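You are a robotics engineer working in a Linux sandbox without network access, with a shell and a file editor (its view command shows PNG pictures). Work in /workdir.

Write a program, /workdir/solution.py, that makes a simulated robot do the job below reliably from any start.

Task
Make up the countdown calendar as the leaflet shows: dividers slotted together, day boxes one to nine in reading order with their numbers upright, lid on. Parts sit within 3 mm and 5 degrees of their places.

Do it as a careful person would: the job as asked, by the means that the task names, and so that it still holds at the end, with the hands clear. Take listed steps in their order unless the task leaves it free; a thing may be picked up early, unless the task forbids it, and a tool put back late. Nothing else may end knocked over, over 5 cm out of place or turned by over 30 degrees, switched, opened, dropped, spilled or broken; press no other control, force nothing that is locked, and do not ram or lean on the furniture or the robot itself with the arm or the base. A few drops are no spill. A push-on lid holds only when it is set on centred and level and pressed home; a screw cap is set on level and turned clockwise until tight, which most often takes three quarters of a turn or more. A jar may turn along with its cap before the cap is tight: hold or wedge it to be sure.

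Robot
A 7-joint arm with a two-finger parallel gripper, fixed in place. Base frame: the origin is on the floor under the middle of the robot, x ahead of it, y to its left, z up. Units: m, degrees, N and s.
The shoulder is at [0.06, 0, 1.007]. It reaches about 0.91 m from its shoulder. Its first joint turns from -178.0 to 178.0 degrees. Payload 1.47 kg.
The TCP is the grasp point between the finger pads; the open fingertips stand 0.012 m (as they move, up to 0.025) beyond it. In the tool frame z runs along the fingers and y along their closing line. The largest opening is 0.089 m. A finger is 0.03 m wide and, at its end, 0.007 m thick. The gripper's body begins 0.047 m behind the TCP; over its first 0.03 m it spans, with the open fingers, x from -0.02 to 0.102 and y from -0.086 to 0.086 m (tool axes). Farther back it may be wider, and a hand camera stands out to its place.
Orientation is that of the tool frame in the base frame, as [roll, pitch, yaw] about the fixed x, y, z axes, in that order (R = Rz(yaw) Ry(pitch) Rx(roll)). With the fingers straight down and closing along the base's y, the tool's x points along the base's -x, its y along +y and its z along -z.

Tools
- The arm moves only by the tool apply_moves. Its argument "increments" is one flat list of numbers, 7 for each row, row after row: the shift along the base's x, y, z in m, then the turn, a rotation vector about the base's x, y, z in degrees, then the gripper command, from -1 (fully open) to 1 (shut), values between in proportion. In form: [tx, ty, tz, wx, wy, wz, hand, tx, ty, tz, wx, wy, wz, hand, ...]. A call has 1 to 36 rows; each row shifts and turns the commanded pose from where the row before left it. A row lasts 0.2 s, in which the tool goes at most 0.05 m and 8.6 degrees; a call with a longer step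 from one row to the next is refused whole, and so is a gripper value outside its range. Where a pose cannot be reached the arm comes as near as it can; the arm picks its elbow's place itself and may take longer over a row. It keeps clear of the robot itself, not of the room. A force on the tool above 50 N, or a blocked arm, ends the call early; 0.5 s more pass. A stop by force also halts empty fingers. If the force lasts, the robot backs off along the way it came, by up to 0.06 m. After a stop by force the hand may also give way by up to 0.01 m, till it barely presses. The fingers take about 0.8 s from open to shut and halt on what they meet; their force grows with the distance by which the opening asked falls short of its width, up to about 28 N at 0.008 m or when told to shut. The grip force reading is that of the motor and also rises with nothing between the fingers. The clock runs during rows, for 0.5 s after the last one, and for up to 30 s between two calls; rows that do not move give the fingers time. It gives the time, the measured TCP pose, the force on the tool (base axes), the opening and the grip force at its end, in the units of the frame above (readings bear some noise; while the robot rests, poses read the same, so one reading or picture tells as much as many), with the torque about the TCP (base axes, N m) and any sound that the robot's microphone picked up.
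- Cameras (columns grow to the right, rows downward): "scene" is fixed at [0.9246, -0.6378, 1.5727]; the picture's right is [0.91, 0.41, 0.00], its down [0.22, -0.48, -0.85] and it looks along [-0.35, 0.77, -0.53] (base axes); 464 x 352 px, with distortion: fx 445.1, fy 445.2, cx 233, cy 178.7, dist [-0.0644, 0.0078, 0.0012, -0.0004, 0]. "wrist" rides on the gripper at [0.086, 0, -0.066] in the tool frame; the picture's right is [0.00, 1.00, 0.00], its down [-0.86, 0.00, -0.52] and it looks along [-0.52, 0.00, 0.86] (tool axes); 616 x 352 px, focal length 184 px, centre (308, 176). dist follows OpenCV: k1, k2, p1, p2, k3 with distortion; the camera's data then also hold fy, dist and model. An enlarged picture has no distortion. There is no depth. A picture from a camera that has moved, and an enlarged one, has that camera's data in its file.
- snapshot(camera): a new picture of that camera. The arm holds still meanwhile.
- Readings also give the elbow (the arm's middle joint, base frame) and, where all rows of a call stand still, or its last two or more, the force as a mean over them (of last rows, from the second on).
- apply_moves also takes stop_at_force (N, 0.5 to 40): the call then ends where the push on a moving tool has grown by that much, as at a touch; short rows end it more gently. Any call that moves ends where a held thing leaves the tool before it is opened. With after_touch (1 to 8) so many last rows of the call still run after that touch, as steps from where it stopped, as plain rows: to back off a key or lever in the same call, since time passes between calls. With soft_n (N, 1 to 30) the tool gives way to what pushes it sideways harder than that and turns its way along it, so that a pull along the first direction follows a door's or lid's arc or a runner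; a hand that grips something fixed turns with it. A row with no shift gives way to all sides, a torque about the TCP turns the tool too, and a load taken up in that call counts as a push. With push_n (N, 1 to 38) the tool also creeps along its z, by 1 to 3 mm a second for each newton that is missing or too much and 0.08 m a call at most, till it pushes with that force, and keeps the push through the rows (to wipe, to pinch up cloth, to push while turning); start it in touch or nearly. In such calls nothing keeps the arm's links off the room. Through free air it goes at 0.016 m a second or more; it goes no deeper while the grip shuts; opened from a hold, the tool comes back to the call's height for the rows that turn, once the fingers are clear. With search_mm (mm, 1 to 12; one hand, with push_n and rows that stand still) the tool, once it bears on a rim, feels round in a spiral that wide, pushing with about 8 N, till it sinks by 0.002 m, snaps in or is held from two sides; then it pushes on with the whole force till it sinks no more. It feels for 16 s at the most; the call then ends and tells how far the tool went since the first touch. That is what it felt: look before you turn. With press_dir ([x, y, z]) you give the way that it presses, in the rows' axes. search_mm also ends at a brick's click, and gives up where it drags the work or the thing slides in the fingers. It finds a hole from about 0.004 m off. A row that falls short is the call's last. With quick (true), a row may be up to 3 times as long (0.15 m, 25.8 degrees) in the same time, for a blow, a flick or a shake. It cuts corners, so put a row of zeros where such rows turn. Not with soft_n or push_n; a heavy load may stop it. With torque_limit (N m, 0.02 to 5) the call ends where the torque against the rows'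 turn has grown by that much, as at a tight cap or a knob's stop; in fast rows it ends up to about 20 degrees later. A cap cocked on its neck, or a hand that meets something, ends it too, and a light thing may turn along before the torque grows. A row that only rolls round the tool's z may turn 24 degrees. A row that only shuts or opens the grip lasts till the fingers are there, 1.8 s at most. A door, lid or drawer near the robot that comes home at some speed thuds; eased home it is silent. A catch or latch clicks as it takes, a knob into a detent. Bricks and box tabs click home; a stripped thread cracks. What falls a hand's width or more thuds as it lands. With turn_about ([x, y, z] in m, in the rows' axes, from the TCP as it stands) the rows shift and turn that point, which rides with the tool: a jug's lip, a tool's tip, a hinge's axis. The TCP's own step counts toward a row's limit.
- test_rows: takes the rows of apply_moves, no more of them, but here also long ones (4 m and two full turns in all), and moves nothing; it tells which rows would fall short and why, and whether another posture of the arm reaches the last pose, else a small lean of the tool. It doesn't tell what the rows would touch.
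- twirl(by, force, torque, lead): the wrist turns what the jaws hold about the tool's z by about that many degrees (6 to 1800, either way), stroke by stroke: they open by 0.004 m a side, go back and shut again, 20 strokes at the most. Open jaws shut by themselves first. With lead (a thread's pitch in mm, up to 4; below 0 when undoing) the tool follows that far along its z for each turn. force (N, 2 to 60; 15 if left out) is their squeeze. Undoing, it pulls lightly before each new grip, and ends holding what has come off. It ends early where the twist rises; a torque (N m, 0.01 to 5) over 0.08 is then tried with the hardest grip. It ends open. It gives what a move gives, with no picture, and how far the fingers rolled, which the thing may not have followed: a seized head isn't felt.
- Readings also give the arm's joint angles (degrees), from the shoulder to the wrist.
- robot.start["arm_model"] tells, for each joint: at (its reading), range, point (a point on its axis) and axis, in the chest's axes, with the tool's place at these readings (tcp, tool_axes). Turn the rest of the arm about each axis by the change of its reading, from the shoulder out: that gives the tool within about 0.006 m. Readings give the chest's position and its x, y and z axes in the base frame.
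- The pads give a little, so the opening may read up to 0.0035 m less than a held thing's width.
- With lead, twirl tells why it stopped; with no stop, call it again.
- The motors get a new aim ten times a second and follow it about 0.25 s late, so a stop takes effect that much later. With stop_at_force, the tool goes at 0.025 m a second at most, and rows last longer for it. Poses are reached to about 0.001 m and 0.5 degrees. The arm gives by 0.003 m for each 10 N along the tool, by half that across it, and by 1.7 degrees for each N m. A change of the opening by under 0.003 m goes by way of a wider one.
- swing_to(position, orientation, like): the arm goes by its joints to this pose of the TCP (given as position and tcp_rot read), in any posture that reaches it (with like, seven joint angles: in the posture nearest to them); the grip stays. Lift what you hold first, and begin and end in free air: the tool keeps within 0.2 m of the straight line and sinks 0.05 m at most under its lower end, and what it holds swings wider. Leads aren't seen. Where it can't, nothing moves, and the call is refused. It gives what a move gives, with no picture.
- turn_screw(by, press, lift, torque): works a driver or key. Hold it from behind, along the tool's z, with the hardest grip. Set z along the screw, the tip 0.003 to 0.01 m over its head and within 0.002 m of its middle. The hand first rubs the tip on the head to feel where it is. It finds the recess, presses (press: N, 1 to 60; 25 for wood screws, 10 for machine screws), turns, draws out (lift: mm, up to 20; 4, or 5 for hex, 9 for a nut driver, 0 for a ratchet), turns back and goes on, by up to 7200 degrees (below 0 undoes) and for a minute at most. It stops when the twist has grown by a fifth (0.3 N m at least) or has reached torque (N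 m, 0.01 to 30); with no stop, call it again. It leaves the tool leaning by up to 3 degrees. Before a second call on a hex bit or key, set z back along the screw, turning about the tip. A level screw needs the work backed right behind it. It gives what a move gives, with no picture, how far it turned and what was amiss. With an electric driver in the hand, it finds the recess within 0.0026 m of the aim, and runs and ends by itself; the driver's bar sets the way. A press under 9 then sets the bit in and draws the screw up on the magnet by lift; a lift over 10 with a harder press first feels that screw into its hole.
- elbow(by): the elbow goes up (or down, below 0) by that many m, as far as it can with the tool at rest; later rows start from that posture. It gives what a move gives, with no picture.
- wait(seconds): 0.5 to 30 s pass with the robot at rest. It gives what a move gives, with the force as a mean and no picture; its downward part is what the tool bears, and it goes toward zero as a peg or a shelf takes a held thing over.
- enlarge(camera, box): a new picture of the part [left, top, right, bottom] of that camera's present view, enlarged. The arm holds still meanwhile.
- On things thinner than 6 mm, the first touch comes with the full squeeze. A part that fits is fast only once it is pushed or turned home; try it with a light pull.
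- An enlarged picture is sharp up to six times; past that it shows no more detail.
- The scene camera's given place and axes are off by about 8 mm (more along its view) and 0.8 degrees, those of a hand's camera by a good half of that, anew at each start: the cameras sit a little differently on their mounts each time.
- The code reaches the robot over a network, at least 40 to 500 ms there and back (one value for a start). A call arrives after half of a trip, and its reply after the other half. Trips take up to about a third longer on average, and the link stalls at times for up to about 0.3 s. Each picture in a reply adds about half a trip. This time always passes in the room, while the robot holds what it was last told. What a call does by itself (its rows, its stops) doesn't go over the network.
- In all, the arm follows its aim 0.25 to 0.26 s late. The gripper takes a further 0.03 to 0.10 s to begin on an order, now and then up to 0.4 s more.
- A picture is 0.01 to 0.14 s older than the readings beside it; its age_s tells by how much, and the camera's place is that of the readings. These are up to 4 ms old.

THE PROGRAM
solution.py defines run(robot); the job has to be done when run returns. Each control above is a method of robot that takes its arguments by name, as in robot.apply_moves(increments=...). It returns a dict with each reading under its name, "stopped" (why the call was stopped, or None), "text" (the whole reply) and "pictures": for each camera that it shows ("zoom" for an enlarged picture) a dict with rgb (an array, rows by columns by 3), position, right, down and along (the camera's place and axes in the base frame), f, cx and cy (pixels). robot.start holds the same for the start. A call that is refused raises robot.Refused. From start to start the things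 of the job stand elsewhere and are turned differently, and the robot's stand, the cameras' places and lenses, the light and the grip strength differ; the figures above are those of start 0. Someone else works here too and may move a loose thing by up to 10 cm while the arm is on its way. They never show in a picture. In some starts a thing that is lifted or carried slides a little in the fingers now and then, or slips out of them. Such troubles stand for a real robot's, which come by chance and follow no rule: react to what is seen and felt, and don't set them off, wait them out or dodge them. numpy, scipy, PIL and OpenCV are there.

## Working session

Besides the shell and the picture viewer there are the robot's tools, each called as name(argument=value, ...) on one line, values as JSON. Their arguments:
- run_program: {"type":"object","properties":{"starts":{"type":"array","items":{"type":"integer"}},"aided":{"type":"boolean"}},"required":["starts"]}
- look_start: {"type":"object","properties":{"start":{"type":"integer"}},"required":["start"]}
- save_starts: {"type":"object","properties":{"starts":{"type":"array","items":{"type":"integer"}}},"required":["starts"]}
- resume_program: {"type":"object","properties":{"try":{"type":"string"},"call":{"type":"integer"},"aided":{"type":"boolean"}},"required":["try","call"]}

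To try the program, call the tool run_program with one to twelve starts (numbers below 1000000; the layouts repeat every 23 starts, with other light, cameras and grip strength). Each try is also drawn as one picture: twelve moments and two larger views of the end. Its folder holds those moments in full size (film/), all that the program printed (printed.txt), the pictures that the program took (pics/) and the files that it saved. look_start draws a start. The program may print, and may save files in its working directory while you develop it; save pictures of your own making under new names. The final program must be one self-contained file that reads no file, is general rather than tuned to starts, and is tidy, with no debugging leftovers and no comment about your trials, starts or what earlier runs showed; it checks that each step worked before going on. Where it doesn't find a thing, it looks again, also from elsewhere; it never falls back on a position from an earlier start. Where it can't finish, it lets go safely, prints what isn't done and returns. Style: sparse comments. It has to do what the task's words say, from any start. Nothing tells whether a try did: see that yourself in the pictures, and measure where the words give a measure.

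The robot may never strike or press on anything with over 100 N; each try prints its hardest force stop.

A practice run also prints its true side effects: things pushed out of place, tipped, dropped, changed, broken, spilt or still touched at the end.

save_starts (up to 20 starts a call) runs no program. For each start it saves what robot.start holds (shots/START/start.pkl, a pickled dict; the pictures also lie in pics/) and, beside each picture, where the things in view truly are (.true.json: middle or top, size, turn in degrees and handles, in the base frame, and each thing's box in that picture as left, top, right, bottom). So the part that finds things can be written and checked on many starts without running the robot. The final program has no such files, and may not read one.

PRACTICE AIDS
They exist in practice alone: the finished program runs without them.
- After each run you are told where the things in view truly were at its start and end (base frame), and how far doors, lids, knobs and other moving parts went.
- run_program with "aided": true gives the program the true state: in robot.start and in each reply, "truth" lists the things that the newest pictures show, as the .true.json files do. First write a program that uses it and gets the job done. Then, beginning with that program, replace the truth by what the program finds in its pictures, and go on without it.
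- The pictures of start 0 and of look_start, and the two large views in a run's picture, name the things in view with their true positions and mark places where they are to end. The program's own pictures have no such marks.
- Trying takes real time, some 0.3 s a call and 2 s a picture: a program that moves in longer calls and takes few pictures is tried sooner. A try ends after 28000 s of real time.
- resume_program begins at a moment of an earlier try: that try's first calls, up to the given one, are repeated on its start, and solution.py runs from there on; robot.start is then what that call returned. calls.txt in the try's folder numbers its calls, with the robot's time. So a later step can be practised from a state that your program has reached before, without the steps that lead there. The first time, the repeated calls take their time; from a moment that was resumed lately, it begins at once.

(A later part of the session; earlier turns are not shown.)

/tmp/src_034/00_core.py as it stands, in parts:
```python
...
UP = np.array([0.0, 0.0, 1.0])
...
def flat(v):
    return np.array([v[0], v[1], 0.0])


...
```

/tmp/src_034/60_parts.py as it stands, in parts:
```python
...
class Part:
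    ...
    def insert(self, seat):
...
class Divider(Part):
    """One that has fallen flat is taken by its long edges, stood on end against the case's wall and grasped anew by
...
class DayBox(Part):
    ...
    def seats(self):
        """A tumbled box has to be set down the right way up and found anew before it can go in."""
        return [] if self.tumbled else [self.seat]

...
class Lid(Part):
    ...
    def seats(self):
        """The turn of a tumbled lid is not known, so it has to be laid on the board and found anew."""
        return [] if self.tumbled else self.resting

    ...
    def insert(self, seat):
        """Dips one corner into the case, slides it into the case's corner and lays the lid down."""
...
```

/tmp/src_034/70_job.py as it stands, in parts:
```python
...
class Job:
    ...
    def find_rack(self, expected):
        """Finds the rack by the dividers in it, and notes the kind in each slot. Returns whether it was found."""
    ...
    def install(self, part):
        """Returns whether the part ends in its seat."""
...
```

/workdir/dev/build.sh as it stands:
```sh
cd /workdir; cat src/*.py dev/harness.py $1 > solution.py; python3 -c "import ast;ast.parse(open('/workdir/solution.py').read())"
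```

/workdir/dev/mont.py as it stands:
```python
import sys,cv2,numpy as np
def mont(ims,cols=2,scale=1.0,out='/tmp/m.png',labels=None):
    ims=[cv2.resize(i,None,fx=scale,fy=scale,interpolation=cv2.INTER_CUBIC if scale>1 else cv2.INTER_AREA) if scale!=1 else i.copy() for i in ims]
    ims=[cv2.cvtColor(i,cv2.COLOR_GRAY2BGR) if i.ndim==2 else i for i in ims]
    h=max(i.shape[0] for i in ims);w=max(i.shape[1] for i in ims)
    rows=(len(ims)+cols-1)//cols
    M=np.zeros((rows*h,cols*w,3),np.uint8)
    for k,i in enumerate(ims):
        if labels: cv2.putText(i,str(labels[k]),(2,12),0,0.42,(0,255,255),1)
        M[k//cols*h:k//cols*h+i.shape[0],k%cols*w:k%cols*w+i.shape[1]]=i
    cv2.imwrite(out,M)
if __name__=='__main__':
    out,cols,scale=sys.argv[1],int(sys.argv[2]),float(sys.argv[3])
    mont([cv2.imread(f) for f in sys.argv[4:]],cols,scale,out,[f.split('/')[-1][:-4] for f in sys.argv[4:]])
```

```bash
cd /workdir && cat src/50_card.py src/52_loose.py
```

```text
# A divider's frame lies in the middle of its top edge, with x along it. The rack's lies level with the top edges.
CARD_HALF, CARD_THICK, CARD_HEIGHT = 0.077, 0.002, 0.034
CARD_TINTS = {"brown": (0.23, -0.40), "grey": (0.0, 0.03)}
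RACK_HALF, RACK_TOP, RACK_RAILS = (0.066, 0.076), 0.040, 0.020
RACK_SLOTS = (-0.06, -0.02, 0.02, 0.06)


def card_paint(kind, white, tolerance=0.16):
    return Paint(white + CARD_TINTS[kind], tolerance)


def rack_blocks(rack, kinds):
    """The base, the rails and the dividers in the rack, each as a pose and its half sizes."""
    blocks = [([0, 0, -RACK_TOP], [*RACK_HALF, RACK_TOP - CARD_HEIGHT - 0.003])]
    blocks += [([x, 0, -RACK_TOP], [0.006, RACK_HALF[1], RACK_RAILS]) for x in (-0.06, 0.06)]
    blocks += [([0, y, -RACK_TOP], [CARD_HALF, 0.003, RACK_TOP]) for y, kind in zip(RACK_SLOTS, kinds) if kind]
    return [(rack @ Pose(middle), np.array(half)) for middle, half in blocks]


def ridge_of(image, width):
    """How much each pixel stands out from those this many rows above and below it."""
    image = image.astype(np.float32)
    above, below = (np.linalg.norm(image - shifted(image, 0, s * width), axis=-1) for s in (1, -1))
    return np.minimum(above, below) / np.sqrt(image.mean(-1) + 20)


def spot_rack(view, board, white, avoid):
    """The rack is a patch of bare wood on the green board, crossed by thin bright lines."""
    plan = Plan(board.raised(RACK_RAILS), 0.46, 0.24, 0.002)
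    image, valid = plan.of(view)
    bare = np.clip((tint(image) - white)[..., 0] / 0.12 + 1.3, 0, 1)
    valid &= np.abs(avoid.inv()(plan.points)[..., :2]).max(-1) > RIM_OUT + 0.005
    layers = np.dstack([(bare - 0.5) * valid, np.log(image[..., 2] + 10)]).astype(np.float32)
    found = []
    for angle in range(0, 180, 3):
        both, point = plan.turned(layers, angle)
        wood, light = both[..., 0], both[..., 1]
        inner = cv2.blur(wood, (61, 69))
        sides = [shifted(cv2.blur(wood, (9, 69)), s * 40, 0) for s in (1, -1)]
        ends = [shifted(cv2.blur(wood, (61, 5)), 0, s * 42) for s in (1, -1)]
        lines = cv2.blur(np.clip(2 * light - shifted(light, 0, 3) - shifted(light, 0, -3), -0.3, 1), (65, 1))
        lines = cv2.dilate(lines, np.ones((69, 1), np.uint8))
        value, where = best_pixel(inner - (sum(sides) + np.minimum(*ends)) / 3 + 0.5 * lines)
        found.append((value, angle, point(*where)))
    value, angle, middle = max(found, key=lambda f: f[0])
    return value, Pose(middle, board.R @ rz(wrap(angle, 180))).raised(RACK_TOP - RACK_RAILS)


def fit_rack(view, near, white, expected):
    """The rack's pose from the dividers of the expected kinds in it, and the kind of divider in each slot."""
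    found = []
    for frame in (near, near @ Pose(R=rz(90))):
        plan = Plan(frame, 0.11, 0.10, 0.0005)
        image, valid = plan.of(view)
        ridge = np.clip(ridge_of(image, 5) / 3, 0, 1) * valid
        layers = [(ridge * card_paint(kind, white)(image)).astype(np.float32) for kind in expected]
        for angle in np.arange(-6, 6.1, 0.5):
            turned, (point, *_) = zip(*(plan.turned(layer, angle) for layer in layers))
            lines = np.max([cv2.blur(layer, (309, 1)) for layer in turned], 0)
            comb = sum(shifted(lines, 0, int(y / plan.step)) for y in RACK_SLOTS)
            value, where = best_pixel(comb[150:-150, 180:-180])
            found.append((value, Pose(point(where[0] + 180, where[1] + 150), frame.R @ rz(angle))))
    value, rack = max(found, key=lambda f: f[0])
    kinds = []
    for y in RACK_SLOTS:
        x = np.r_[-0.074:-0.067:8j, 0.067:0.074:8j, -0.02:0.02:8j]
        colours = view.sample(view.project(rack(np.column_stack([x, y + 0 * x, 0 * x]))))
        shares = {kind: np.mean(card_paint(kind, white)(colours)) for kind in CARD_TINTS}
        kind = max(shares, key=shares.get)
        kinds.append(kind if shares[kind] > 0.4 else None)
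    return rack, kinds, value


def edge_strip(view, card, x, y):
    """The picture on the plane of a divider's top edge: one row for each y, one column for each x."""
    grid = np.stack([*np.meshgrid(x, y), np.zeros((len(y), len(x)))], -1)
    uv = view.project(card(grid))
    return view.sample(uv), view.inside(uv, 1)


def card_line(view, card, reach, paint):
    """Marks on the middle line of a divider's top edge."""
    step = 0.00025
    x, y = np.arange(-0.073, 0.073, 0.0005), np.arange(-reach - 0.003, reach + 0.003, step)
    strip, valid = edge_strip(view, card, x, y)
    worth = cv2.blur((np.clip(ridge_of(strip, 9) / 2, 0, 1) * paint(strip) * valid).astype(np.float32), (17, 9))
    worth = worth[12:-12, 4::8]
    model = np.column_stack([x[4::8], np.zeros((worth.shape[1], 2))])
    _, normal = across(view, placed(card, np.hstack([model, np.tile([1, 0, 0], (len(model), 1))])))
    found = card(model + y[12 + worth.argmax(0), None] * [0, 1, 0])
    ok = view.inside(view.project(found)) & ~hidden_by_hand(view, found)
    return Marks(view, model[ok], view.project(found)[ok], normal[ok], np.clip(worth.max(0) / 0.5, 0, 1)[ok])


def card_end(view, card, side, reach, paint):
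    """A mark on one end of a divider's top edge."""
    end = np.array([[side * CARD_HALF, 0, 0]])
    ray = card.inv()(view.cam.p) - end[0]
    x = side * (CARD_HALF + np.linalg.norm(ray) / ray[2] * np.arange(-reach - 0.003, reach + 0.003, 0.0001))
    strip, valid = edge_strip(view, card, x, np.array([-0.0027, -0.0022, -0.0003, 0, 0.0003, 0.0022, 0.0027]))
    middle, beside = strip[2:5].mean(0), strip[[0, 1, 5, 6]].mean(0)
    n = int(np.clip(15000 * view.pixel_size(card(end[0])), 3, 14))
    noise = np.sqrt(middle.mean() + 20)

    def change(values):
        kernel = np.r_[np.ones(n), 0, -np.ones(n)] / n
        return np.linalg.norm([np.convolve(channel, kernel, "same") for channel in values.T], axis=0) / noise

    ridge = np.tanh(np.linalg.norm(middle - beside, axis=1) / noise / 1.5)
    inside = np.convolve(paint(middle) * ridge, np.r_[np.zeros(24), np.ones(21)] / 21, "same") * valid.all(0)
    worth = (np.minimum(change(middle), change(middle - beside)) * inside)[30:-30]
    worth *= np.exp(-0.7 * np.linspace(-1, 1, len(worth)) ** 2)
    uv = view.project(card([[x[30 + worth.argmax()], 0, 0]]))
    normal = unit(view.project(card(end * 1.001)) - view.project(card(end)))
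    return Marks(view, end, uv, normal, 8 * np.clip([worth.max() / 0.8], 0, 1) ** 2)


def fit_card(view, card, paint):
    """A divider that stands in the rack, seen from within its own plane."""
    level = 0.01, 0.01, 0.01
    card, _ = fit_pose(lambda pose, reach: [card_line(view, pose, reach, paint)], card,
                       (0.006, 0.003, 0.0015), (0.01, 5, *level, 3), card.R)

    def match(pose, reach):
        return [card_line(view, pose, 0.0015, paint)] + [card_end(view, pose, side, reach, paint) for side in (1, -1)]

    return fit_pose(match, card, (0.008, 0.003, 0.0015), (5, 1, *level, 1), card.R)


# A loose divider is described by a frame in its middle, with x along it and y across its thickness.
CARD_MIDDLE = Pose(-CARD_HEIGHT / 2 * UP)


def straight_edges(view, paint, near):
    """Long straight edges with the paint on one side: the rays to the two ends of each."""
    found = cv2.createLineSegmentDetector().detect((16 * np.sqrt(view.rgb[..., 0])).astype(np.uint8))[0]
    ends = np.zeros((0, 2, 2)) if found is None else found.reshape(-1, 2, 2)
    ends = ends[np.linalg.norm(ends[:, 1] - ends[:, 0], axis=1) * view.pixel_size(near) > 0.025]
    beside = 2.5 * unit(ends[:, 1] - ends[:, 0])[:, ::-1] * [1, -1]
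    points = np.linspace(ends[:, 0], ends[:, 1], 9)
    like = np.maximum(*(paint(view.sample(points + s * beside)).mean(0) for s in (1, -1)))
    return unit(view.on_plane(ends[like > 0.4], near[2] - 0.1) - view.cam.p)


def lines_in_space(views, paint, near):
    """The middles and directions of the lines on which the straight edges of two pictures could lie."""
    middles, directions = [], []
    sights = [(view.cam.p, straight_edges(view, paint, near)) for view in views]
    for (a, rays_a), (b, rays_b) in combinations(sights, 2):
        rays_a, rays_b = rays_a[:, None], rays_b[None]
        plane_a, plane_b = (unit(np.cross(rays[..., :1, :], rays[..., 1:, :])) for rays in (rays_a, rays_b))
        crossing = np.cross(plane_a, plane_b)
        ends_a = a + rays_a * ((plane_b @ (b - a)) / (rays_a * plane_b).sum(-1))[..., None]
        ends_b = b + rays_b * ((plane_a @ (a - b)) / (rays_b * plane_a).sum(-1))[..., None]
        along_a, along_b = ((ends * unit(crossing)).sum(-1) for ends in (ends_a, ends_b))
        low, high = np.maximum(along_a.min(-1), along_b.min(-1)), np.minimum(along_a.max(-1), along_b.max(-1))
        direction = unit(crossing[..., 0, :])
        middle = ends_a[..., 0, :] + ((low + high) / 2 - along_a[..., 0])[..., None] * direction
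        ok = (high - low > 0.02) & (np.linalg.norm(crossing[..., 0, :], axis=-1) > 0.1)
        ok &= (np.abs(middle - near) < [0.17, 0.17, 0.09]).all(-1)
        middles.append(middle[ok])
        directions.append(direction[ok])
    return np.vstack(middles), np.vstack(directions)


def card_judge(views, paint):
    """A function that rates many plates at once: sharp edges all round, and even paint within."""
    layers = []
    for view in views:
        image = cv2.GaussianBlur(np.sqrt(view.rgb + 10), (0, 0), 1)
        dx, dy = (cv2.Sobel(image, -1, *order) / 8 for order in ((1, 0), (0, 1)))
        layers.append(np.dstack([(dx * dx).sum(-1), (dx * dy).sum(-1), (dy * dy).sum(-1), paint(view.rgb)]))

    def judge(middles, along, up, reach, with_ends):
        def at(x, z):
            return middles[:, None] + x[:, None] * along[:, None] + z[:, None] * up[:, None]

        x, z = (np.ravel(g) for g in np.meshgrid(np.linspace(-reach, reach, 12), [-CARD_HEIGHT / 2, CARD_HEIGHT / 2]))
        sides = [(at(x, z), along)]
        if with_ends:
            sides.append((at(np.repeat([-CARD_HALF, CARD_HALF], 4), np.tile(np.linspace(-0.012, 0.012, 4), 2)), up))
        total = 0.0
        for view, layer in zip(views, layers):
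            xx, _, yy, like = view.sample(view.project(at(x, 0.4 * z)), layer).T
            facing = np.abs((np.cross(along, up) * unit(view.cam.p - middles)).sum(1))
            even = (like / (1 + (xx + yy) / 0.02 * np.minimum(facing / 0.6, 1) ** 4)).mean(0)
            for (points, way), weight in zip(sides, (1, 0.5)):
                uv = view.project(points)
                u, v = unit(view.project(points + 1e-3 * way[:, None]) - uv).T
                xx, xy, yy, _ = view.sample(uv, layer).T
                sharp = np.sqrt(np.maximum(xx * v * v - 2 * xy * u * v + yy * u * u, 0))
                skew = np.sqrt(np.maximum(xx * u * u + 2 * xy * u * v + yy * v * v, 0))
                total = total + weight * even * (np.tanh((sharp - 2 * skew).clip(0) / 0.3) * view.inside(uv).T).mean(0)
        return total / len(views)

    return judge


def plate_marks(view, plate, reach, paint):
    eye = plate.inv()(view.cam.p)
    rim = np.array([[-1, 0, -1], [1, 0, -1], [1, 0, 1], [-1, 0, 1]]) * [CARD_HALF, 0, CARD_HEIGHT / 2]
    rim = rim[::-1] if eye[1] > 0 else rim
    model = np.vstack([line(rim[i - 1], rim[i], 0.004 if i % 2 else 0.0015)[1:-1] for i in range(4)])
    outward = np.cross(model[:, 3:], [0, np.sign(eye[1]), 0])
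    model[:, 1] = -np.sign(eye[1] * ((eye - model[:, :3]) * outward).sum(1)) * CARD_THICK / 2
    edges = placed(plate, model)
    uv, normal = across(view, edges)
    pixels = max(reach / view.pixel_size(plate.p), 1.2)
    steps, profile = profiles(view, uv, normal, pixels + 3)
    contrast = np.linalg.norm(slope(profile), axis=-1) / np.sqrt(profile.mean(-1) + 20)
    like = np.pad(paint(profile), ((0, 0), (0, 4)), mode="edge")[:, 4:]
    offset, height = peaks(steps, np.sqrt(contrast), pixels, like)
    ok = view.inside(uv, 3) & ~hidden_by_hand(view, edges[:, :3])
    return Marks(view, model[ok, :3], (uv + offset[:, None] * normal)[ok], normal[ok], np.clip(height[ok] / 0.6, 0, 1))


def slot_signs(views, plate):
    """How plainly two slots cut into the plate's upper edge."""
    x, z = np.meshgrid([-PITCH / 2, PITCH / 2], np.linspace(0.004, 0.012, 5))
    signs = []
    for view in views:
        left, *middle, right = (view.sample(view.project(plate(np.stack([x + dx, 0 * x, z], -1))))
                                for dx in (-0.005, -0.001, 0, 0.001, 0.005))
        apart = np.max([np.minimum(*(np.linalg.norm(m - side, axis=-1) for side in (left, right))) for m in middle], 0)
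        signs.append(np.tanh(apart / np.sqrt(left.mean(-1) + 20) / 2).mean(0))
    return float(np.sort(signs, 0)[-2:].mean(0).min())


def fit_loose_card(views, card, kind, white):
    """The pose of a divider in any attitude, and the support that it has. The slots tell its top from its bottom."""
    paint = card_paint(kind, white, 0.22)
    plate, support = fit_pose(lambda pose, reach: [plate_marks(view, pose, reach, paint) for view in views],
                              card @ CARD_MIDDLE, (0.003, 0.002, 0.0012, 0.001), (3, 3, 3, 3, 3, 3))
    over = Pose(R=turn([180, 0, 0]))
    slots, plate = max(((slot_signs(views, pose), pose) for pose in (plate, plate @ over)), key=lambda f: f[0])
    return (plate @ over if kind == "grey" else plate) @ CARD_MIDDLE.inv(), support * (0.6 + 0.4 * slots)


def plates_on_lines(judge, middles, along, rolls):
    """The likeliest plates that have a long edge on one of the lines and are rolled about it by one of the angles."""
    level = unit(np.cross(along, UP))
    angles = np.radians(rolls)[:, None, None]
    ups = np.cos(angles) * level + np.sin(angles) * np.cross(along, level)
    scores = np.array([judge(middles + CARD_HEIGHT / 2 * up, along, up, 0.03, False) for up in ups])
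    best = np.argsort(-scores.max(0))[:60]
    along, up = along[best], ups[scores.argmax(0)[best], best]
    middles = middles[best] + CARD_HEIGHT / 2 * up + np.arange(-0.066, 0.067, 0.0015)[:, None, None] * along
    scores = np.array([judge(middle, along, up, 0.071, True) for middle in middles])
    plates = []
    for i in np.argsort(-scores.max(0)):
        plate = Pose(middles[scores[:, i].argmax(), i], np.column_stack([along[i], np.cross(up[i], along[i]), up[i]]))
        if all(np.linalg.norm(plate.p - other.p) > 0.004 for other in plates):
            plates.append(plate)
    return plates[:5]


def find_loose_cards(views, kind, white, near):
    """Dividers in any attitude near a point, from pictures taken from several sides; the surest first."""
    paint = card_paint(kind, white, 0.22)
    judge = card_judge(views, paint)
    middles, along = lines_in_space(views, paint, near)
    sectors = [(-25, 25), (25, 155), (155, 205), (205, 335)] if len(middles) else []
    found = [fit_loose_card(views, plate @ CARD_MIDDLE.inv(), kind, white)
             for sector in sectors for plate in plates_on_lines(judge, middles, along, np.arange(*sector, 4))]
    return [card for card, support in sorted(found, key=lambda f: -f[1]) if support > 0.5]
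```

```bash
cd /workdir && cat > dev/x_home.py <<'EOF'


def _mk(self):
    a,b=[Divider(self,'brown',s) for s in (1,-1)]
    self.blocks+=a.blocks
    self.find_rack({'brown','grey'})
    b.near=flat((self.case@b.seats[0]).p)+(self.board.p[2]+0.034)*UP; self.peak=self.board.p[2]+b.tallest
    self.tries_left=2
    self.install(b)
Job.make_up=_mk
EOF
sh dev/build.sh dev/x_home.py; cat dev/ed.py dev/lg.sh dev/v.py dev/lib.py dev/x_card.py dev/x_drop.py
```

```text
def sub(f,a,b):
    s=open(f).read()
    if s.count(a)!=1: print('!!! MISS',f,s.count(a),a[:70]); return
    open(f,'w').write(s.replace(a,b))
def cut(f,a,b,new):
    s=open(f).read()
    if a not in s or b not in s[s.index(a):]: print('!!! MISS',f,a[:50],b[:50]); return
    i=s.index(a); j=s.index(b,i); open(f,'w').write(s[:i]+new+s[j:])
A,E,K,B,C,L,D,P,J=['/workdir/src/%s.py'%n for n in '10_arm 20_edges 30_case 40_box 50_card 52_loose 55_lid 60_parts 70_job'.split()]
CORE='/workdir/src/00_core.py'
# lg.sh run part-regex : log sections, without repeats
awk -v pat="$2" '/^==/{on=($0~pat)} on' runs/$1/log.txt | grep -v -e 'RAISED Setback(.no ' -e 'look_over' | awk '!(/find_rack/ && seen[$NF $(NF-1) $(NF-2) $(NF-3)]++)' | sed 's/P(/(/; s/^ *//' | cut -c1-${3:-130}
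import sys; sys.path.insert(0,'/workdir/dev')
from lib import *
ims=[];lab=[]
for a in sys.argv[2:]:
    r,ks=a.split(':'); V=views('/workdir/runs/'+r.replace('_','_start'))
    for k in ks.split(','): ims.append(bgr(V[int(k)])); lab.append(r+' V'+k)
mont(ims,3,float(sys.argv[1]),labels=lab)
import glob,pickle,sys,json,os
sys.path.insert(0,'/workdir/dev')
from mont import mont
for _f in sorted(glob.glob('/workdir/src/*.py')): exec(compile(open(_f).read(),_f,'exec'))
np.set_printoptions(precision=2,suppress=True,linewidth=200)
def unpack(d,mount=None):
    if 'png' in d: d['rgb']=cv2.imdecode(d['png'],1)
    v=View(d)
    if d.get('tool') is not None:
        v.tool=Pose(*d['tool']); v.opening=d['opening']
        if mount is not None: v.cam=v.tool@mount
        elif 'cam' in d: v.cam=Pose(*d['cam'])
    return v
def bgr(v): return np.ascontiguousarray(np.clip(v.rgb if hasattr(v,'rgb') else v,0,255).astype(np.uint8)[...,::-1])
def draw(im,uv,col=(0,0,255),s=1):
    for p in np.reshape(uv,(-1,2)):
        if np.all(np.abs(p)<5000): cv2.circle(im,(int(round((p[0]+.5)*s-.5)),int(round((p[1]+.5)*s-.5))),0 if s==1 else 1,col,-1)
    return im
def dataset(run):
    D=pickle.load(open(run+'/data.pkl','rb'));c=pickle.load(open(run+'/cal.pkl','rb'))
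    M=Pose(*c['M']);V=[]
    for d in D['views']:
        v=unpack(d,M);v.tag=d['tag'];v.at=d.get('at');v.truth=d.get('truth');V.append(v)
    return V,D['truth'],Pose(*c['C']),c['white'],Pose(*c['board'])
def views(run):
    V=[]
    for d in pickle.load(open(run+'/views.pkl','rb')):
        v=unpack(d); v.tag=d['tag']; v.truth=d.get('truth'); v.info=d.get('info'); V.append(v)
    return V


_DROPS=(0,2)
def _drop(job,part,frac):
    arm=job.arm
    job.pick(part)
    seat=job.seat_for(part,job.held)
    hover=(job.case@seat@job.held.inv()).raised(part.hover-seat.p[2]-part.shape[:,2].min())
    h=max(hover.p[2],job.clear_height([arm.aim,hover]))
    job.go(arm.aim.raised(h-arm.aim.p[2]),speed=0.02)
    path=arm.path_to(hover.raised(h-hover.p[2]),0.03,6.0)
    k=int(round(frac*(len(path)-1))) if frac>0 else max(int(np.argmin([abs(np.linalg.norm(flat(p.p-job.case.p))+frac) for p in path]))-2,0)
    _log('drop at row',k,'of',len(path)); path=path[:k+4]+[path[:k+4][-1]]*3
    rows=[[*step(a,b),1.0 if i<k else grip_for(0.008)] for i,(a,b) in enumerate(pairs(path))]
    arm.take(job.robot.apply_moves(increments=np.ravel(rows[-36:]).tolist())); arm.aim=arm.pose; arm.grip=grip_for(0.008)
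    arm.opening=0
    try: job.check_hold()
    except Setback: pass
_pk=Job.pick
def _pk2(self,part):
    _pk(self,part)
    if part.tumbled:
        self.go(None,rest=2); self.arm.look(); _log('  in hand',_vs(part,self.arm.pose@self.held),'V%d'%(len(_DATA)-1))
Job.pick=_pk2
def run(robot):
    global _OUT
    _OUT=open('log.txt','w'); robot=_Spy(robot)
    try:
        job=Job(robot); job.prepare(); arm=job.arm
        rng=np.random.default_rng(int(abs(robot.start['position'][0])*1e4)+_SEED)
        for i,part in enumerate([Divider(job,kind,side) for kind in ('brown','grey') for side in (1,-1)]):
            _PART[0]=part.name
            if i>max(_DROPS): break
            if i in _DROPS:
                frac=rng.uniform(0.1,1)
                try: _drop(job,part,frac); _log('== dropped','%.2f'%frac)
                except Setback as e: _log('setback',e)
            ok=job.install(part); print(part.name,ok)
            if not ok: break
        job.withdraw()
        part=Lid(job); _PART[0]='lid'
        _drop(job,part,-rng.uniform(0.10,0.14)); job.peak=job.board.p[2]+0.13
        vs=job.look_round(flat(part.near)+(job.board.p[2]+0.05)*UP+corners(0.13,0.13,0,0),0.24,arm.outward(part.near),120)
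        t=_near(part.near,'lid'); _log('== lid',part.near,'V%d'%(len(_DATA)-len(vs)),len(vs),t)
        c=np.array(t['centre'])
        vs=job.look_round(c+corners(0.035,0.035,0,0.02),0.18,arm.outward(c),120,(18,30)); _log('V%d'%(len(_DATA)-len(vs)),len(vs))
        job.withdraw()
    except Exception: _log(traceback.format_exc()); raise
    finally: pickle.dump(_DATA,open('views.pkl','wb'))
_SEED=1


def _drop(job,part,frac):
    arm=job.arm
    job.pick(part)
    seat=job.seat_for(part,job.held)
    hover=(job.case@seat@job.held.inv()).raised(part.hover-seat.p[2]-part.shape[:,2].min())
    h=max(hover.p[2],job.clear_height)
    job.go(arm.aim.raised(h-arm.aim.p[2]),speed=0.02)
    path=arm.path_to(hover.raised(h-hover.p[2]),0.03,6.0)
    k=int(round(frac*(len(path)-1))); path=path[:k+4]+[path[:k+4][-1]]*3
    rows=[[*step(a,b),1.0 if i<k else grip_for(0.008)] for i,(a,b) in enumerate(pairs(path))]
    arm.take(job.robot.apply_moves(increments=np.ravel(rows[-36:]).tolist())); arm.aim=arm.pose; arm.grip=grip_for(0.008)
    below=flat((arm.pose@job.held).p)+job.board.p[2]*UP
    job.held=None
    return below


def run(robot):
    global _OUT
    _OUT=open('log.txt','w'); robot=_Spy(robot)
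    try:
        job=Job(robot); job.prepare(); arm=job.arm
        rng=np.random.default_rng(int(abs(robot.start['position'][0])*1e4))
        order=['brown','grey'][::rng.choice([1,-1])]
        for kind in order:
          for side in (1,):
            part=Divider(job,kind,side); _PART[0]=part.name
            try:
                frac=rng.uniform(0,1)
                below=_drop(job,part,frac)
                for a in (0,120,240): job.look_at(below+0.03*UP+corners(0.115,0.115,0,0),0.22,rz(a)@arm.outward(below))
                _log('== dropped',kind,'%.2f'%frac,'V%d'%(len(_DATA)-3),'below',below,[(job.case.inv()(t['centre']),t['tilt']) for t in _TRUTH[0] if t['name']=='divider' and (abs(t['centre'][2]-0.771)>0.0015 or t['tilt']>3)])
            except Setback as e: _log('setback',e)
    except Exception: _log(traceback.format_exc()); raise
    finally: pickle.dump(_DATA,open('views.pkl','wb'))
```

resume_program(try="034_start101", call=78, aided=true)

```text
start 101: the program crashed; ended at 149 s after 0 calls; force stops 0; side effects: none; picture: runs/035_start101/film.png
truly, at the start (base frame, m): calendar case middle [0.397, 0.355, 0.779], turned -45.0 degrees; divider middle [0.263, 0.525, 0.771], turned -45.0 degrees; divider middle [0.32, 0.582, 0.771], turned -45.0 degrees; divider middle [0.235, 0.497, 0.771], turned -45.0 degrees; divider middle [0.292, 0.554, 0.771], turned -45.0 degrees; day box middle [0.314, 0.254, 0.77], turned -102.0 degrees; day box middle [0.138, 0.449, 0.77], turned -75.0 degrees; day box middle [0.609, 0.329, 0.77], turned -177.0 degrees; day box middle [0.215, 0.665, 0.77], turned -133.0 degrees; day box middle [0.548, -0.035, 0.77], turned -10.0 degrees; day box middle [0.356, 0.129, 0.769], turned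 -151.0 degrees; day box middle [0.163, 0.612, 0.77], turned 148.0 degrees; day box middle [0.589, 0.039, 0.77], turned -61.0 degrees; day box middle [0.026, 0.569, 0.767], turned -92.0 degrees; calendar lid middle [0.729, 0.205, 0.76], turned 57.0 degrees; project board middle [0.383, 0.341, 0.744], turned -45.0 degrees
truly, at the end (base frame, m): calendar case middle [0.397, 0.356, 0.779], turned -45.0 degrees; divider middle [0.414, 0.374, 0.773], turned -45.0 degrees; divider middle [0.326, 0.521, 0.783], turned -48.0 degrees; divider middle [0.234, 0.496, 0.771], turned -45.0 degrees; divider middle [0.29, 0.552, 0.771], turned -45.0 degrees; day box middle [0.314, 0.254, 0.77], turned -102.0 degrees; day box middle [0.138, 0.449, 0.77], turned -75.0 degrees; day box middle [0.609, 0.329, 0.77], turned -177.0 degrees; day box middle [0.215, 0.665, 0.77], turned -133.0 degrees; day box middle [0.548, -0.035, 0.77], turned -10.0 degrees; day box middle [0.356, 0.129, 0.769], turned -151.0 degrees; day box middle [0.163, 0.612, 0.77], turned 148.0 degrees; day box middle [0.589, 0.039, 0.77], turned -61.0 degrees; day box middle [0.026, 0.569, 0.767], turned -92.0 degrees; calendar lid middle [0.729, 0.205, 0.76], turned 57.0 degrees; project board middle [0.383, 0.341, 0.744], turned -45.0 degrees
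Traceback (most recent call last):
  File "solution.py", line 2433, in run
    try: _run(_Spy(robot))
         ~~~~^^^^^^^^^^^^^
  File "solution.py", line 2314, in run
    job = Job(robot)
  File "solution.py", line 2427, in _init2
    def _init2(self,robot): _JOB[0]=self; _init(self,robot)
                                          ~~~~~^^^^^^^^^^^^
  File "solution.py", line 1829, in __init__
    self.robot, self.arm = robot, Arm(robot)
                                  ~~~^^^^^^^
  File "solution.py", line 212, in __init__
    told = View(robot.start["pictures"]["wrist"]).told
                ~~~~~~~~~~~~~~~~~~~~~~~^^^^^^^^^
KeyError: 'wrist'

During handling of the above exception, another exception occurred:

Traceback (most recent call last):
  File "solution.py", line 2436, in run
    _log('END calls',_JOB[0].robot.n,'views',len(_DATA),'cpu',time.process_time())
                     ^^^^^^^^^^^^^
AttributeError: 'Job' object has no attribute 'robot'
```

```bash
cd /workdir && cat > solution.py <<'EOF'
def run(robot):
    print({k: robot.start[k] for k in ("opening", "position", "tcp_rot", "stopped")})
    r = robot.snapshot(camera="wrist")
    print([(t["centre"], t["yaw"], t["tilt"]) for t in r["truth"] if t["name"] == "divider"])
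    robot.enlarge(camera="scene", box=[150, 60, 330, 200])
EOF
```

```text
(no output)
```

resume_program(try="034_start101", call=131, aided=true)

```text
start 101: the program ran to its end; ended at 260 s after 2 calls; force stops 0; side effects: calendar divider1 is still touched; picture: runs/036_start101/film.png
truly, at the start (base frame, m): calendar case middle [0.397, 0.355, 0.779], turned -45.0 degrees; divider middle [0.263, 0.525, 0.771], turned -45.0 degrees; divider middle [0.32, 0.582, 0.771], turned -45.0 degrees; divider middle [0.235, 0.497, 0.771], turned -45.0 degrees; divider middle [0.292, 0.554, 0.771], turned -45.0 degrees; day box middle [0.314, 0.254, 0.77], turned -102.0 degrees; day box middle [0.138, 0.449, 0.77], turned -75.0 degrees; day box middle [0.609, 0.329, 0.77], turned -177.0 degrees; day box middle [0.215, 0.665, 0.77], turned -133.0 degrees; day box middle [0.548, -0.035, 0.77], turned -10.0 degrees; day box middle [0.356, 0.129, 0.769], turned -151.0 degrees; day box middle [0.163, 0.612, 0.77], turned 148.0 degrees; day box middle [0.589, 0.039, 0.77], turned -61.0 degrees; day box middle [0.026, 0.569, 0.767], turned -92.0 degrees; calendar lid middle [0.729, 0.205, 0.76], turned 57.0 degrees; project board middle [0.383, 0.341, 0.744], turned -45.0 degrees
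truly, at the end (base frame, m): calendar case middle [0.397, 0.356, 0.779], turned -45.0 degrees; divider middle [0.414, 0.374, 0.773], turned -45.0 degrees; divider middle [0.327, 0.524, 0.803], turned -48.0 degrees; divider middle [0.237, 0.5, 0.771], turned -45.0 degrees; divider middle [0.293, 0.555, 0.771], turned -45.0 degrees; day box middle [0.314, 0.254, 0.77], turned -102.0 degrees; day box middle [0.138, 0.449, 0.77], turned -75.0 degrees; day box middle [0.609, 0.329, 0.77], turned -177.0 degrees; day box middle [0.548, -0.035, 0.77], turned -10.0 degrees; day box middle [0.356, 0.129, 0.769], turned -151.0 degrees; day box middle [0.163, 0.612, 0.77], turned 148.0 degrees; day box middle [0.589, 0.039, 0.77], turned -61.0 degrees; day box middle [0.026, 0.569, 0.767], turned -92.0 degrees; calendar lid middle [0.729, 0.205, 0.76], turned 57.0 degrees; card stand middle [0.28, 0.542, 0.758], turned -45.0 degrees; project board middle [0.383, 0.341, 0.744], turned -45.0 degrees
{'opening': 0.0021, 'position': [0.336, 0.5, 0.8343], 'tcp_rot': [160.8, 10.1, 131.4], 'stopped': None}
[([0.414, 0.374, 0.773], -45.0, 0), ([0.327, 0.524, 0.803], -48.0, 21), ([0.237, 0.5, 0.771], -45.0, 0), ([0.293, 0.555, 0.771], -45.0, 4)]
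```

resume_program(try="034_start101", call=136, aided=true)

```text
start 101: the program ran to its end; ended at 268 s after 2 calls; force stops 0; side effects: calendar divider1 is still touched; picture: runs/037_start101/film.png
truly, at the start (base frame, m): calendar case middle [0.397, 0.355, 0.779], turned -45.0 degrees; divider middle [0.263, 0.525, 0.771], turned -45.0 degrees; divider middle [0.32, 0.582, 0.771], turned -45.0 degrees; divider middle [0.235, 0.497, 0.771], turned -45.0 degrees; divider middle [0.292, 0.554, 0.771], turned -45.0 degrees; day box middle [0.314, 0.254, 0.77], turned -102.0 degrees; day box middle [0.138, 0.449, 0.77], turned -75.0 degrees; day box middle [0.609, 0.329, 0.77], turned -177.0 degrees; day box middle [0.215, 0.665, 0.77], turned -133.0 degrees; day box middle [0.548, -0.035, 0.77], turned -10.0 degrees; day box middle [0.356, 0.129, 0.769], turned -151.0 degrees; day box middle [0.163, 0.612, 0.77], turned 148.0 degrees; day box middle [0.589, 0.039, 0.77], turned -61.0 degrees; day box middle [0.026, 0.569, 0.767], turned -92.0 degrees; calendar lid middle [0.729, 0.205, 0.76], turned 57.0 degrees; project board middle [0.383, 0.341, 0.744], turned -45.0 degrees
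truly, at the end (base frame, m): calendar case middle [0.397, 0.356, 0.779], turned -45.0 degrees; divider middle [0.414, 0.374, 0.773], turned -45.0 degrees; divider middle [0.381, 0.34, 0.838], turned -45.0 degrees; divider middle [0.237, 0.5, 0.771], turned -45.0 degrees; day box middle [0.314, 0.254, 0.77], turned -102.0 degrees; day box middle [0.138, 0.449, 0.77], turned -75.0 degrees; day box middle [0.609, 0.329, 0.77], turned -177.0 degrees; day box middle [0.215, 0.665, 0.77], turned -133.0 degrees; day box middle [0.548, -0.035, 0.77], turned -10.0 degrees; day box middle [0.356, 0.129, 0.769], turned -151.0 degrees; day box middle [0.163, 0.612, 0.77], turned 148.0 degrees; day box middle [0.589, 0.039, 0.77], turned -61.0 degrees; day box middle [0.026, 0.569, 0.767], turned -92.0 degrees; calendar lid middle [0.729, 0.205, 0.76], turned 57.0 degrees; project board middle [0.383, 0.341, 0.744], turned -45.0 degrees; card stand middle [0.28, 0.542, 0.758], turned -45.0 degrees
{'opening': 0.0019, 'position': [0.4021, 0.3188, 0.8661], 'tcp_rot': [180.0, 0.3, 135.1], 'stopped': None}
[([0.414, 0.374, 0.773], -45.0, 0), ([0.381, 0.34, 0.838], -45.0, 0), ([0.237, 0.5, 0.771], -45.0, 0), ([0.293, 0.555, 0.771], -45.0, 4)]
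```

```bash
cd /workdir && ls runs/036_start101/pics runs/037_start101/pics; python3 -c "
import sys,glob,cv2; sys.path.insert(0,'dev')
from mont import mont
fs=sorted(glob.glob('runs/03[67]_start101/pics/*.png'))
mont([cv2.imread(f) for f in fs],2,1.0,labels=[f[5:8]+f[-16:] for f in fs])"
```

```text
runs/036_start101/pics:
166_wrist.json
166_wrist.png
167_zoom.json
167_zoom.png

runs/037_start101/pics:
171_wrist.json
171_wrist.png
172_wrist.json
172_wrist.png
173_zoom.json
173_zoom.png
```

View /tmp/m.png

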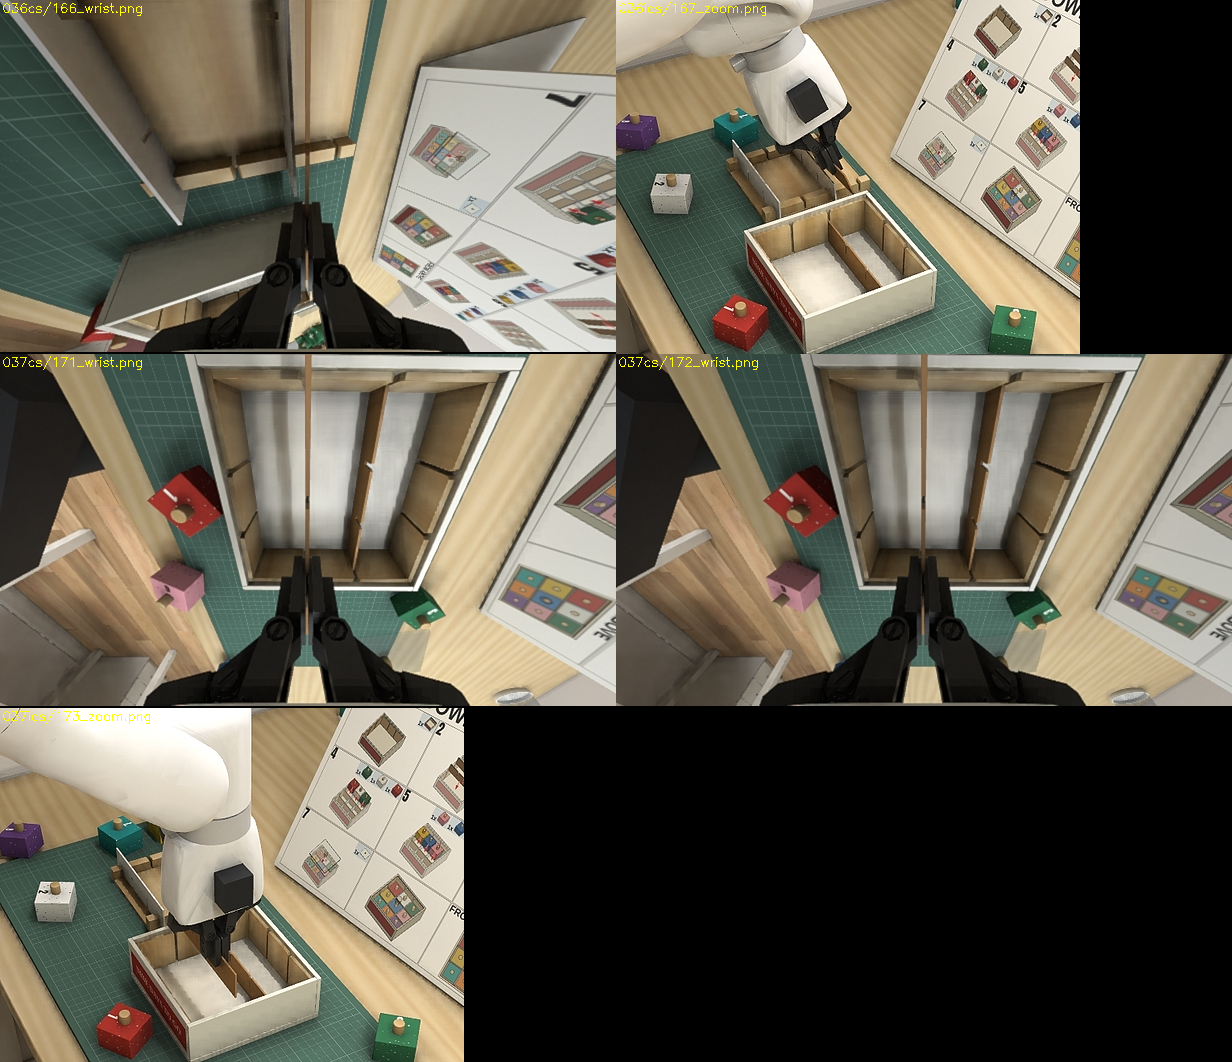

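resume_program(try="034_start101", call=147, aided=true)

```text
start 101: the program ran to its end; ended at 284 s after 2 calls; force stops 0; side effects: calendar divider1 is still touched; picture: runs/038_start101/film.png
truly, at the start (base frame, m): calendar case middle [0.397, 0.355, 0.779], turned -45.0 degrees; divider middle [0.263, 0.525, 0.771], turned -45.0 degrees; divider middle [0.32, 0.582, 0.771], turned -45.0 degrees; divider middle [0.235, 0.497, 0.771], turned -45.0 degrees; divider middle [0.292, 0.554, 0.771], turned -45.0 degrees; day box middle [0.314, 0.254, 0.77], turned -102.0 degrees; day box middle [0.138, 0.449, 0.77], turned -75.0 degrees; day box middle [0.609, 0.329, 0.77], turned -177.0 degrees; day box middle [0.215, 0.665, 0.77], turned -133.0 degrees; day box middle [0.548, -0.035, 0.77], turned -10.0 degrees; day box middle [0.356, 0.129, 0.769], turned -151.0 degrees; day box middle [0.163, 0.612, 0.77], turned 148.0 degrees; day box middle [0.589, 0.039, 0.77], turned -61.0 degrees; day box middle [0.026, 0.569, 0.767], turned -92.0 degrees; calendar lid middle [0.729, 0.205, 0.76], turned 57.0 degrees; project board middle [0.383, 0.341, 0.744], turned -45.0 degrees
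truly, at the end (base frame, m): calendar case middle [0.398, 0.355, 0.779], turned -45.0 degrees; divider middle [0.415, 0.374, 0.773], turned -45.0 degrees; divider middle [0.382, 0.338, 0.819], turned -45.0 degrees; divider middle [0.237, 0.5, 0.771], turned -45.0 degrees; day box middle [0.314, 0.254, 0.77], turned -102.0 degrees; day box middle [0.138, 0.449, 0.77], turned -75.0 degrees; day box middle [0.609, 0.329, 0.77], turned -177.0 degrees; day box middle [0.548, -0.035, 0.77], turned -10.0 degrees; day box middle [0.356, 0.129, 0.769], turned -151.0 degrees; day box middle [0.163, 0.612, 0.77], turned 148.0 degrees; day box middle [0.589, 0.039, 0.77], turned -61.0 degrees; day box middle [0.026, 0.569, 0.767], turned -92.0 degrees; calendar lid middle [0.729, 0.205, 0.76], turned 57.0 degrees; project board middle [0.383, 0.341, 0.744], turned -45.0 degrees; card stand middle [0.28, 0.542, 0.758], turned -45.0 degrees; leaflet middle [0.61, 0.591, 0.873], turned -36.0 degrees
{'opening': 0.0021, 'position': [0.4027, 0.3174, 0.8464], 'tcp_rot': [-179.9, 0.4, 135.1], 'stopped': "stopped in row 2: the force on the tool changed by as much as was asked; the commanded pose now lies on the row's line, as far along as the tool got"}
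[([0.415, 0.374, 0.773], -45.0, 0), ([0.382, 0.338, 0.819], -45.0, 0), ([0.237, 0.5, 0.771], -45.0, 0)]
```

resume_program(try="034_start101", call=155, aided=true)

```text
start 101: the program ran to its end; ended at 297 s after 2 calls; force stops 0; side effects: none; picture: runs/039_start101/film.png
truly, at the start (base frame, m): calendar case middle [0.397, 0.355, 0.779], turned -45.0 degrees; divider middle [0.263, 0.525, 0.771], turned -45.0 degrees; divider middle [0.32, 0.582, 0.771], turned -45.0 degrees; divider middle [0.235, 0.497, 0.771], turned -45.0 degrees; divider middle [0.292, 0.554, 0.771], turned -45.0 degrees; day box middle [0.314, 0.254, 0.77], turned -102.0 degrees; day box middle [0.138, 0.449, 0.77], turned -75.0 degrees; day box middle [0.609, 0.329, 0.77], turned -177.0 degrees; day box middle [0.215, 0.665, 0.77], turned -133.0 degrees; day box middle [0.548, -0.035, 0.77], turned -10.0 degrees; day box middle [0.356, 0.129, 0.769], turned -151.0 degrees; day box middle [0.163, 0.612, 0.77], turned 148.0 degrees; day box middle [0.589, 0.039, 0.77], turned -61.0 degrees; day box middle [0.026, 0.569, 0.767], turned -92.0 degrees; calendar lid middle [0.729, 0.205, 0.76], turned 57.0 degrees; project board middle [0.383, 0.341, 0.744], turned -45.0 degrees
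truly, at the end (base frame, m): calendar case middle [0.398, 0.356, 0.779], turned -45.0 degrees; divider middle [0.415, 0.374, 0.773], turned -45.0 degrees; divider middle [0.38, 0.338, 0.773], turned -45.0 degrees; divider middle [0.237, 0.5, 0.771], turned -45.0 degrees; day box middle [0.314, 0.254, 0.77], turned -102.0 degrees; day box middle [0.138, 0.449, 0.77], turned -75.0 degrees; day box middle [0.609, 0.329, 0.77], turned -177.0 degrees; day box middle [0.548, -0.035, 0.77], turned -10.0 degrees; day box middle [0.356, 0.129, 0.769], turned -151.0 degrees; day box middle [0.163, 0.612, 0.77], turned 148.0 degrees; day box middle [0.589, 0.039, 0.77], turned -61.0 degrees; day box middle [0.026, 0.569, 0.767], turned -92.0 degrees; calendar lid middle [0.729, 0.205, 0.76], turned 57.0 degrees; project board middle [0.383, 0.341, 0.744], turned -45.0 degrees; card stand middle [0.28, 0.542, 0.758], turned -45.0 degrees; leaflet middle [0.61, 0.591, 0.873], turned -36.0 degrees
{'opening': 0.0, 'position': [0.38, 0.3389, 0.8502], 'tcp_rot': [-179.9, 0.0, 135.3], 'stopped': None}
[([0.415, 0.374, 0.773], -45.0, 0), ([0.38, 0.338, 0.773], -45.0, 0), ([0.237, 0.5, 0.771], -45.0, 0)]
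```

resume_program(try="034_start101", call=158, aided=true)

```text
start 101: the program ran to its end; ended at 302 s after 2 calls; force stops 0; side effects: none; picture: runs/040_start101/film.png
truly, at the start (base frame, m): calendar case middle [0.397, 0.355, 0.779], turned -45.0 degrees; divider middle [0.263, 0.525, 0.771], turned -45.0 degrees; divider middle [0.32, 0.582, 0.771], turned -45.0 degrees; divider middle [0.235, 0.497, 0.771], turned -45.0 degrees; divider middle [0.292, 0.554, 0.771], turned -45.0 degrees; day box middle [0.314, 0.254, 0.77], turned -102.0 degrees; day box middle [0.138, 0.449, 0.77], turned -75.0 degrees; day box middle [0.609, 0.329, 0.77], turned -177.0 degrees; day box middle [0.215, 0.665, 0.77], turned -133.0 degrees; day box middle [0.548, -0.035, 0.77], turned -10.0 degrees; day box middle [0.356, 0.129, 0.769], turned -151.0 degrees; day box middle [0.163, 0.612, 0.77], turned 148.0 degrees; day box middle [0.589, 0.039, 0.77], turned -61.0 degrees; day box middle [0.026, 0.569, 0.767], turned -92.0 degrees; calendar lid middle [0.729, 0.205, 0.76], turned 57.0 degrees; project board middle [0.383, 0.341, 0.744], turned -45.0 degrees
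truly, at the end (base frame, m): calendar case middle [0.398, 0.356, 0.779], turned -45.0 degrees; divider middle [0.415, 0.374, 0.773], turned -45.0 degrees; divider middle [0.38, 0.338, 0.773], turned -45.0 degrees; divider middle [0.237, 0.5, 0.771], turned -45.0 degrees; divider middle [0.293, 0.555, 0.771], turned -45.0 degrees; day box middle [0.314, 0.254, 0.77], turned -102.0 degrees; day box middle [0.138, 0.449, 0.77], turned -75.0 degrees; day box middle [0.609, 0.329, 0.77], turned -177.0 degrees; day box middle [0.215, 0.665, 0.77], turned -133.0 degrees; day box middle [0.548, -0.035, 0.77], turned -10.0 degrees; day box middle [0.356, 0.129, 0.769], turned -151.0 degrees; day box middle [0.163, 0.612, 0.77], turned 148.0 degrees; day box middle [0.589, 0.039, 0.77], turned -61.0 degrees; day box middle [0.026, 0.569, 0.767], turned -92.0 degrees; calendar lid middle [0.729, 0.205, 0.76], turned 57.0 degrees; project board middle [0.383, 0.341, 0.744], turned -45.0 degrees
{'opening': 0.0, 'position': [0.3914, 0.3679, 0.9826], 'tcp_rot': [-179.9, -0.2, 136.8], 'stopped': None}
[([0.415, 0.374, 0.773], -45.0, 0), ([0.38, 0.338, 0.773], -45.0, 0), ([0.237, 0.5, 0.771], -45.0, 0), ([0.293, 0.555, 0.771], -45.0, 4)]
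```

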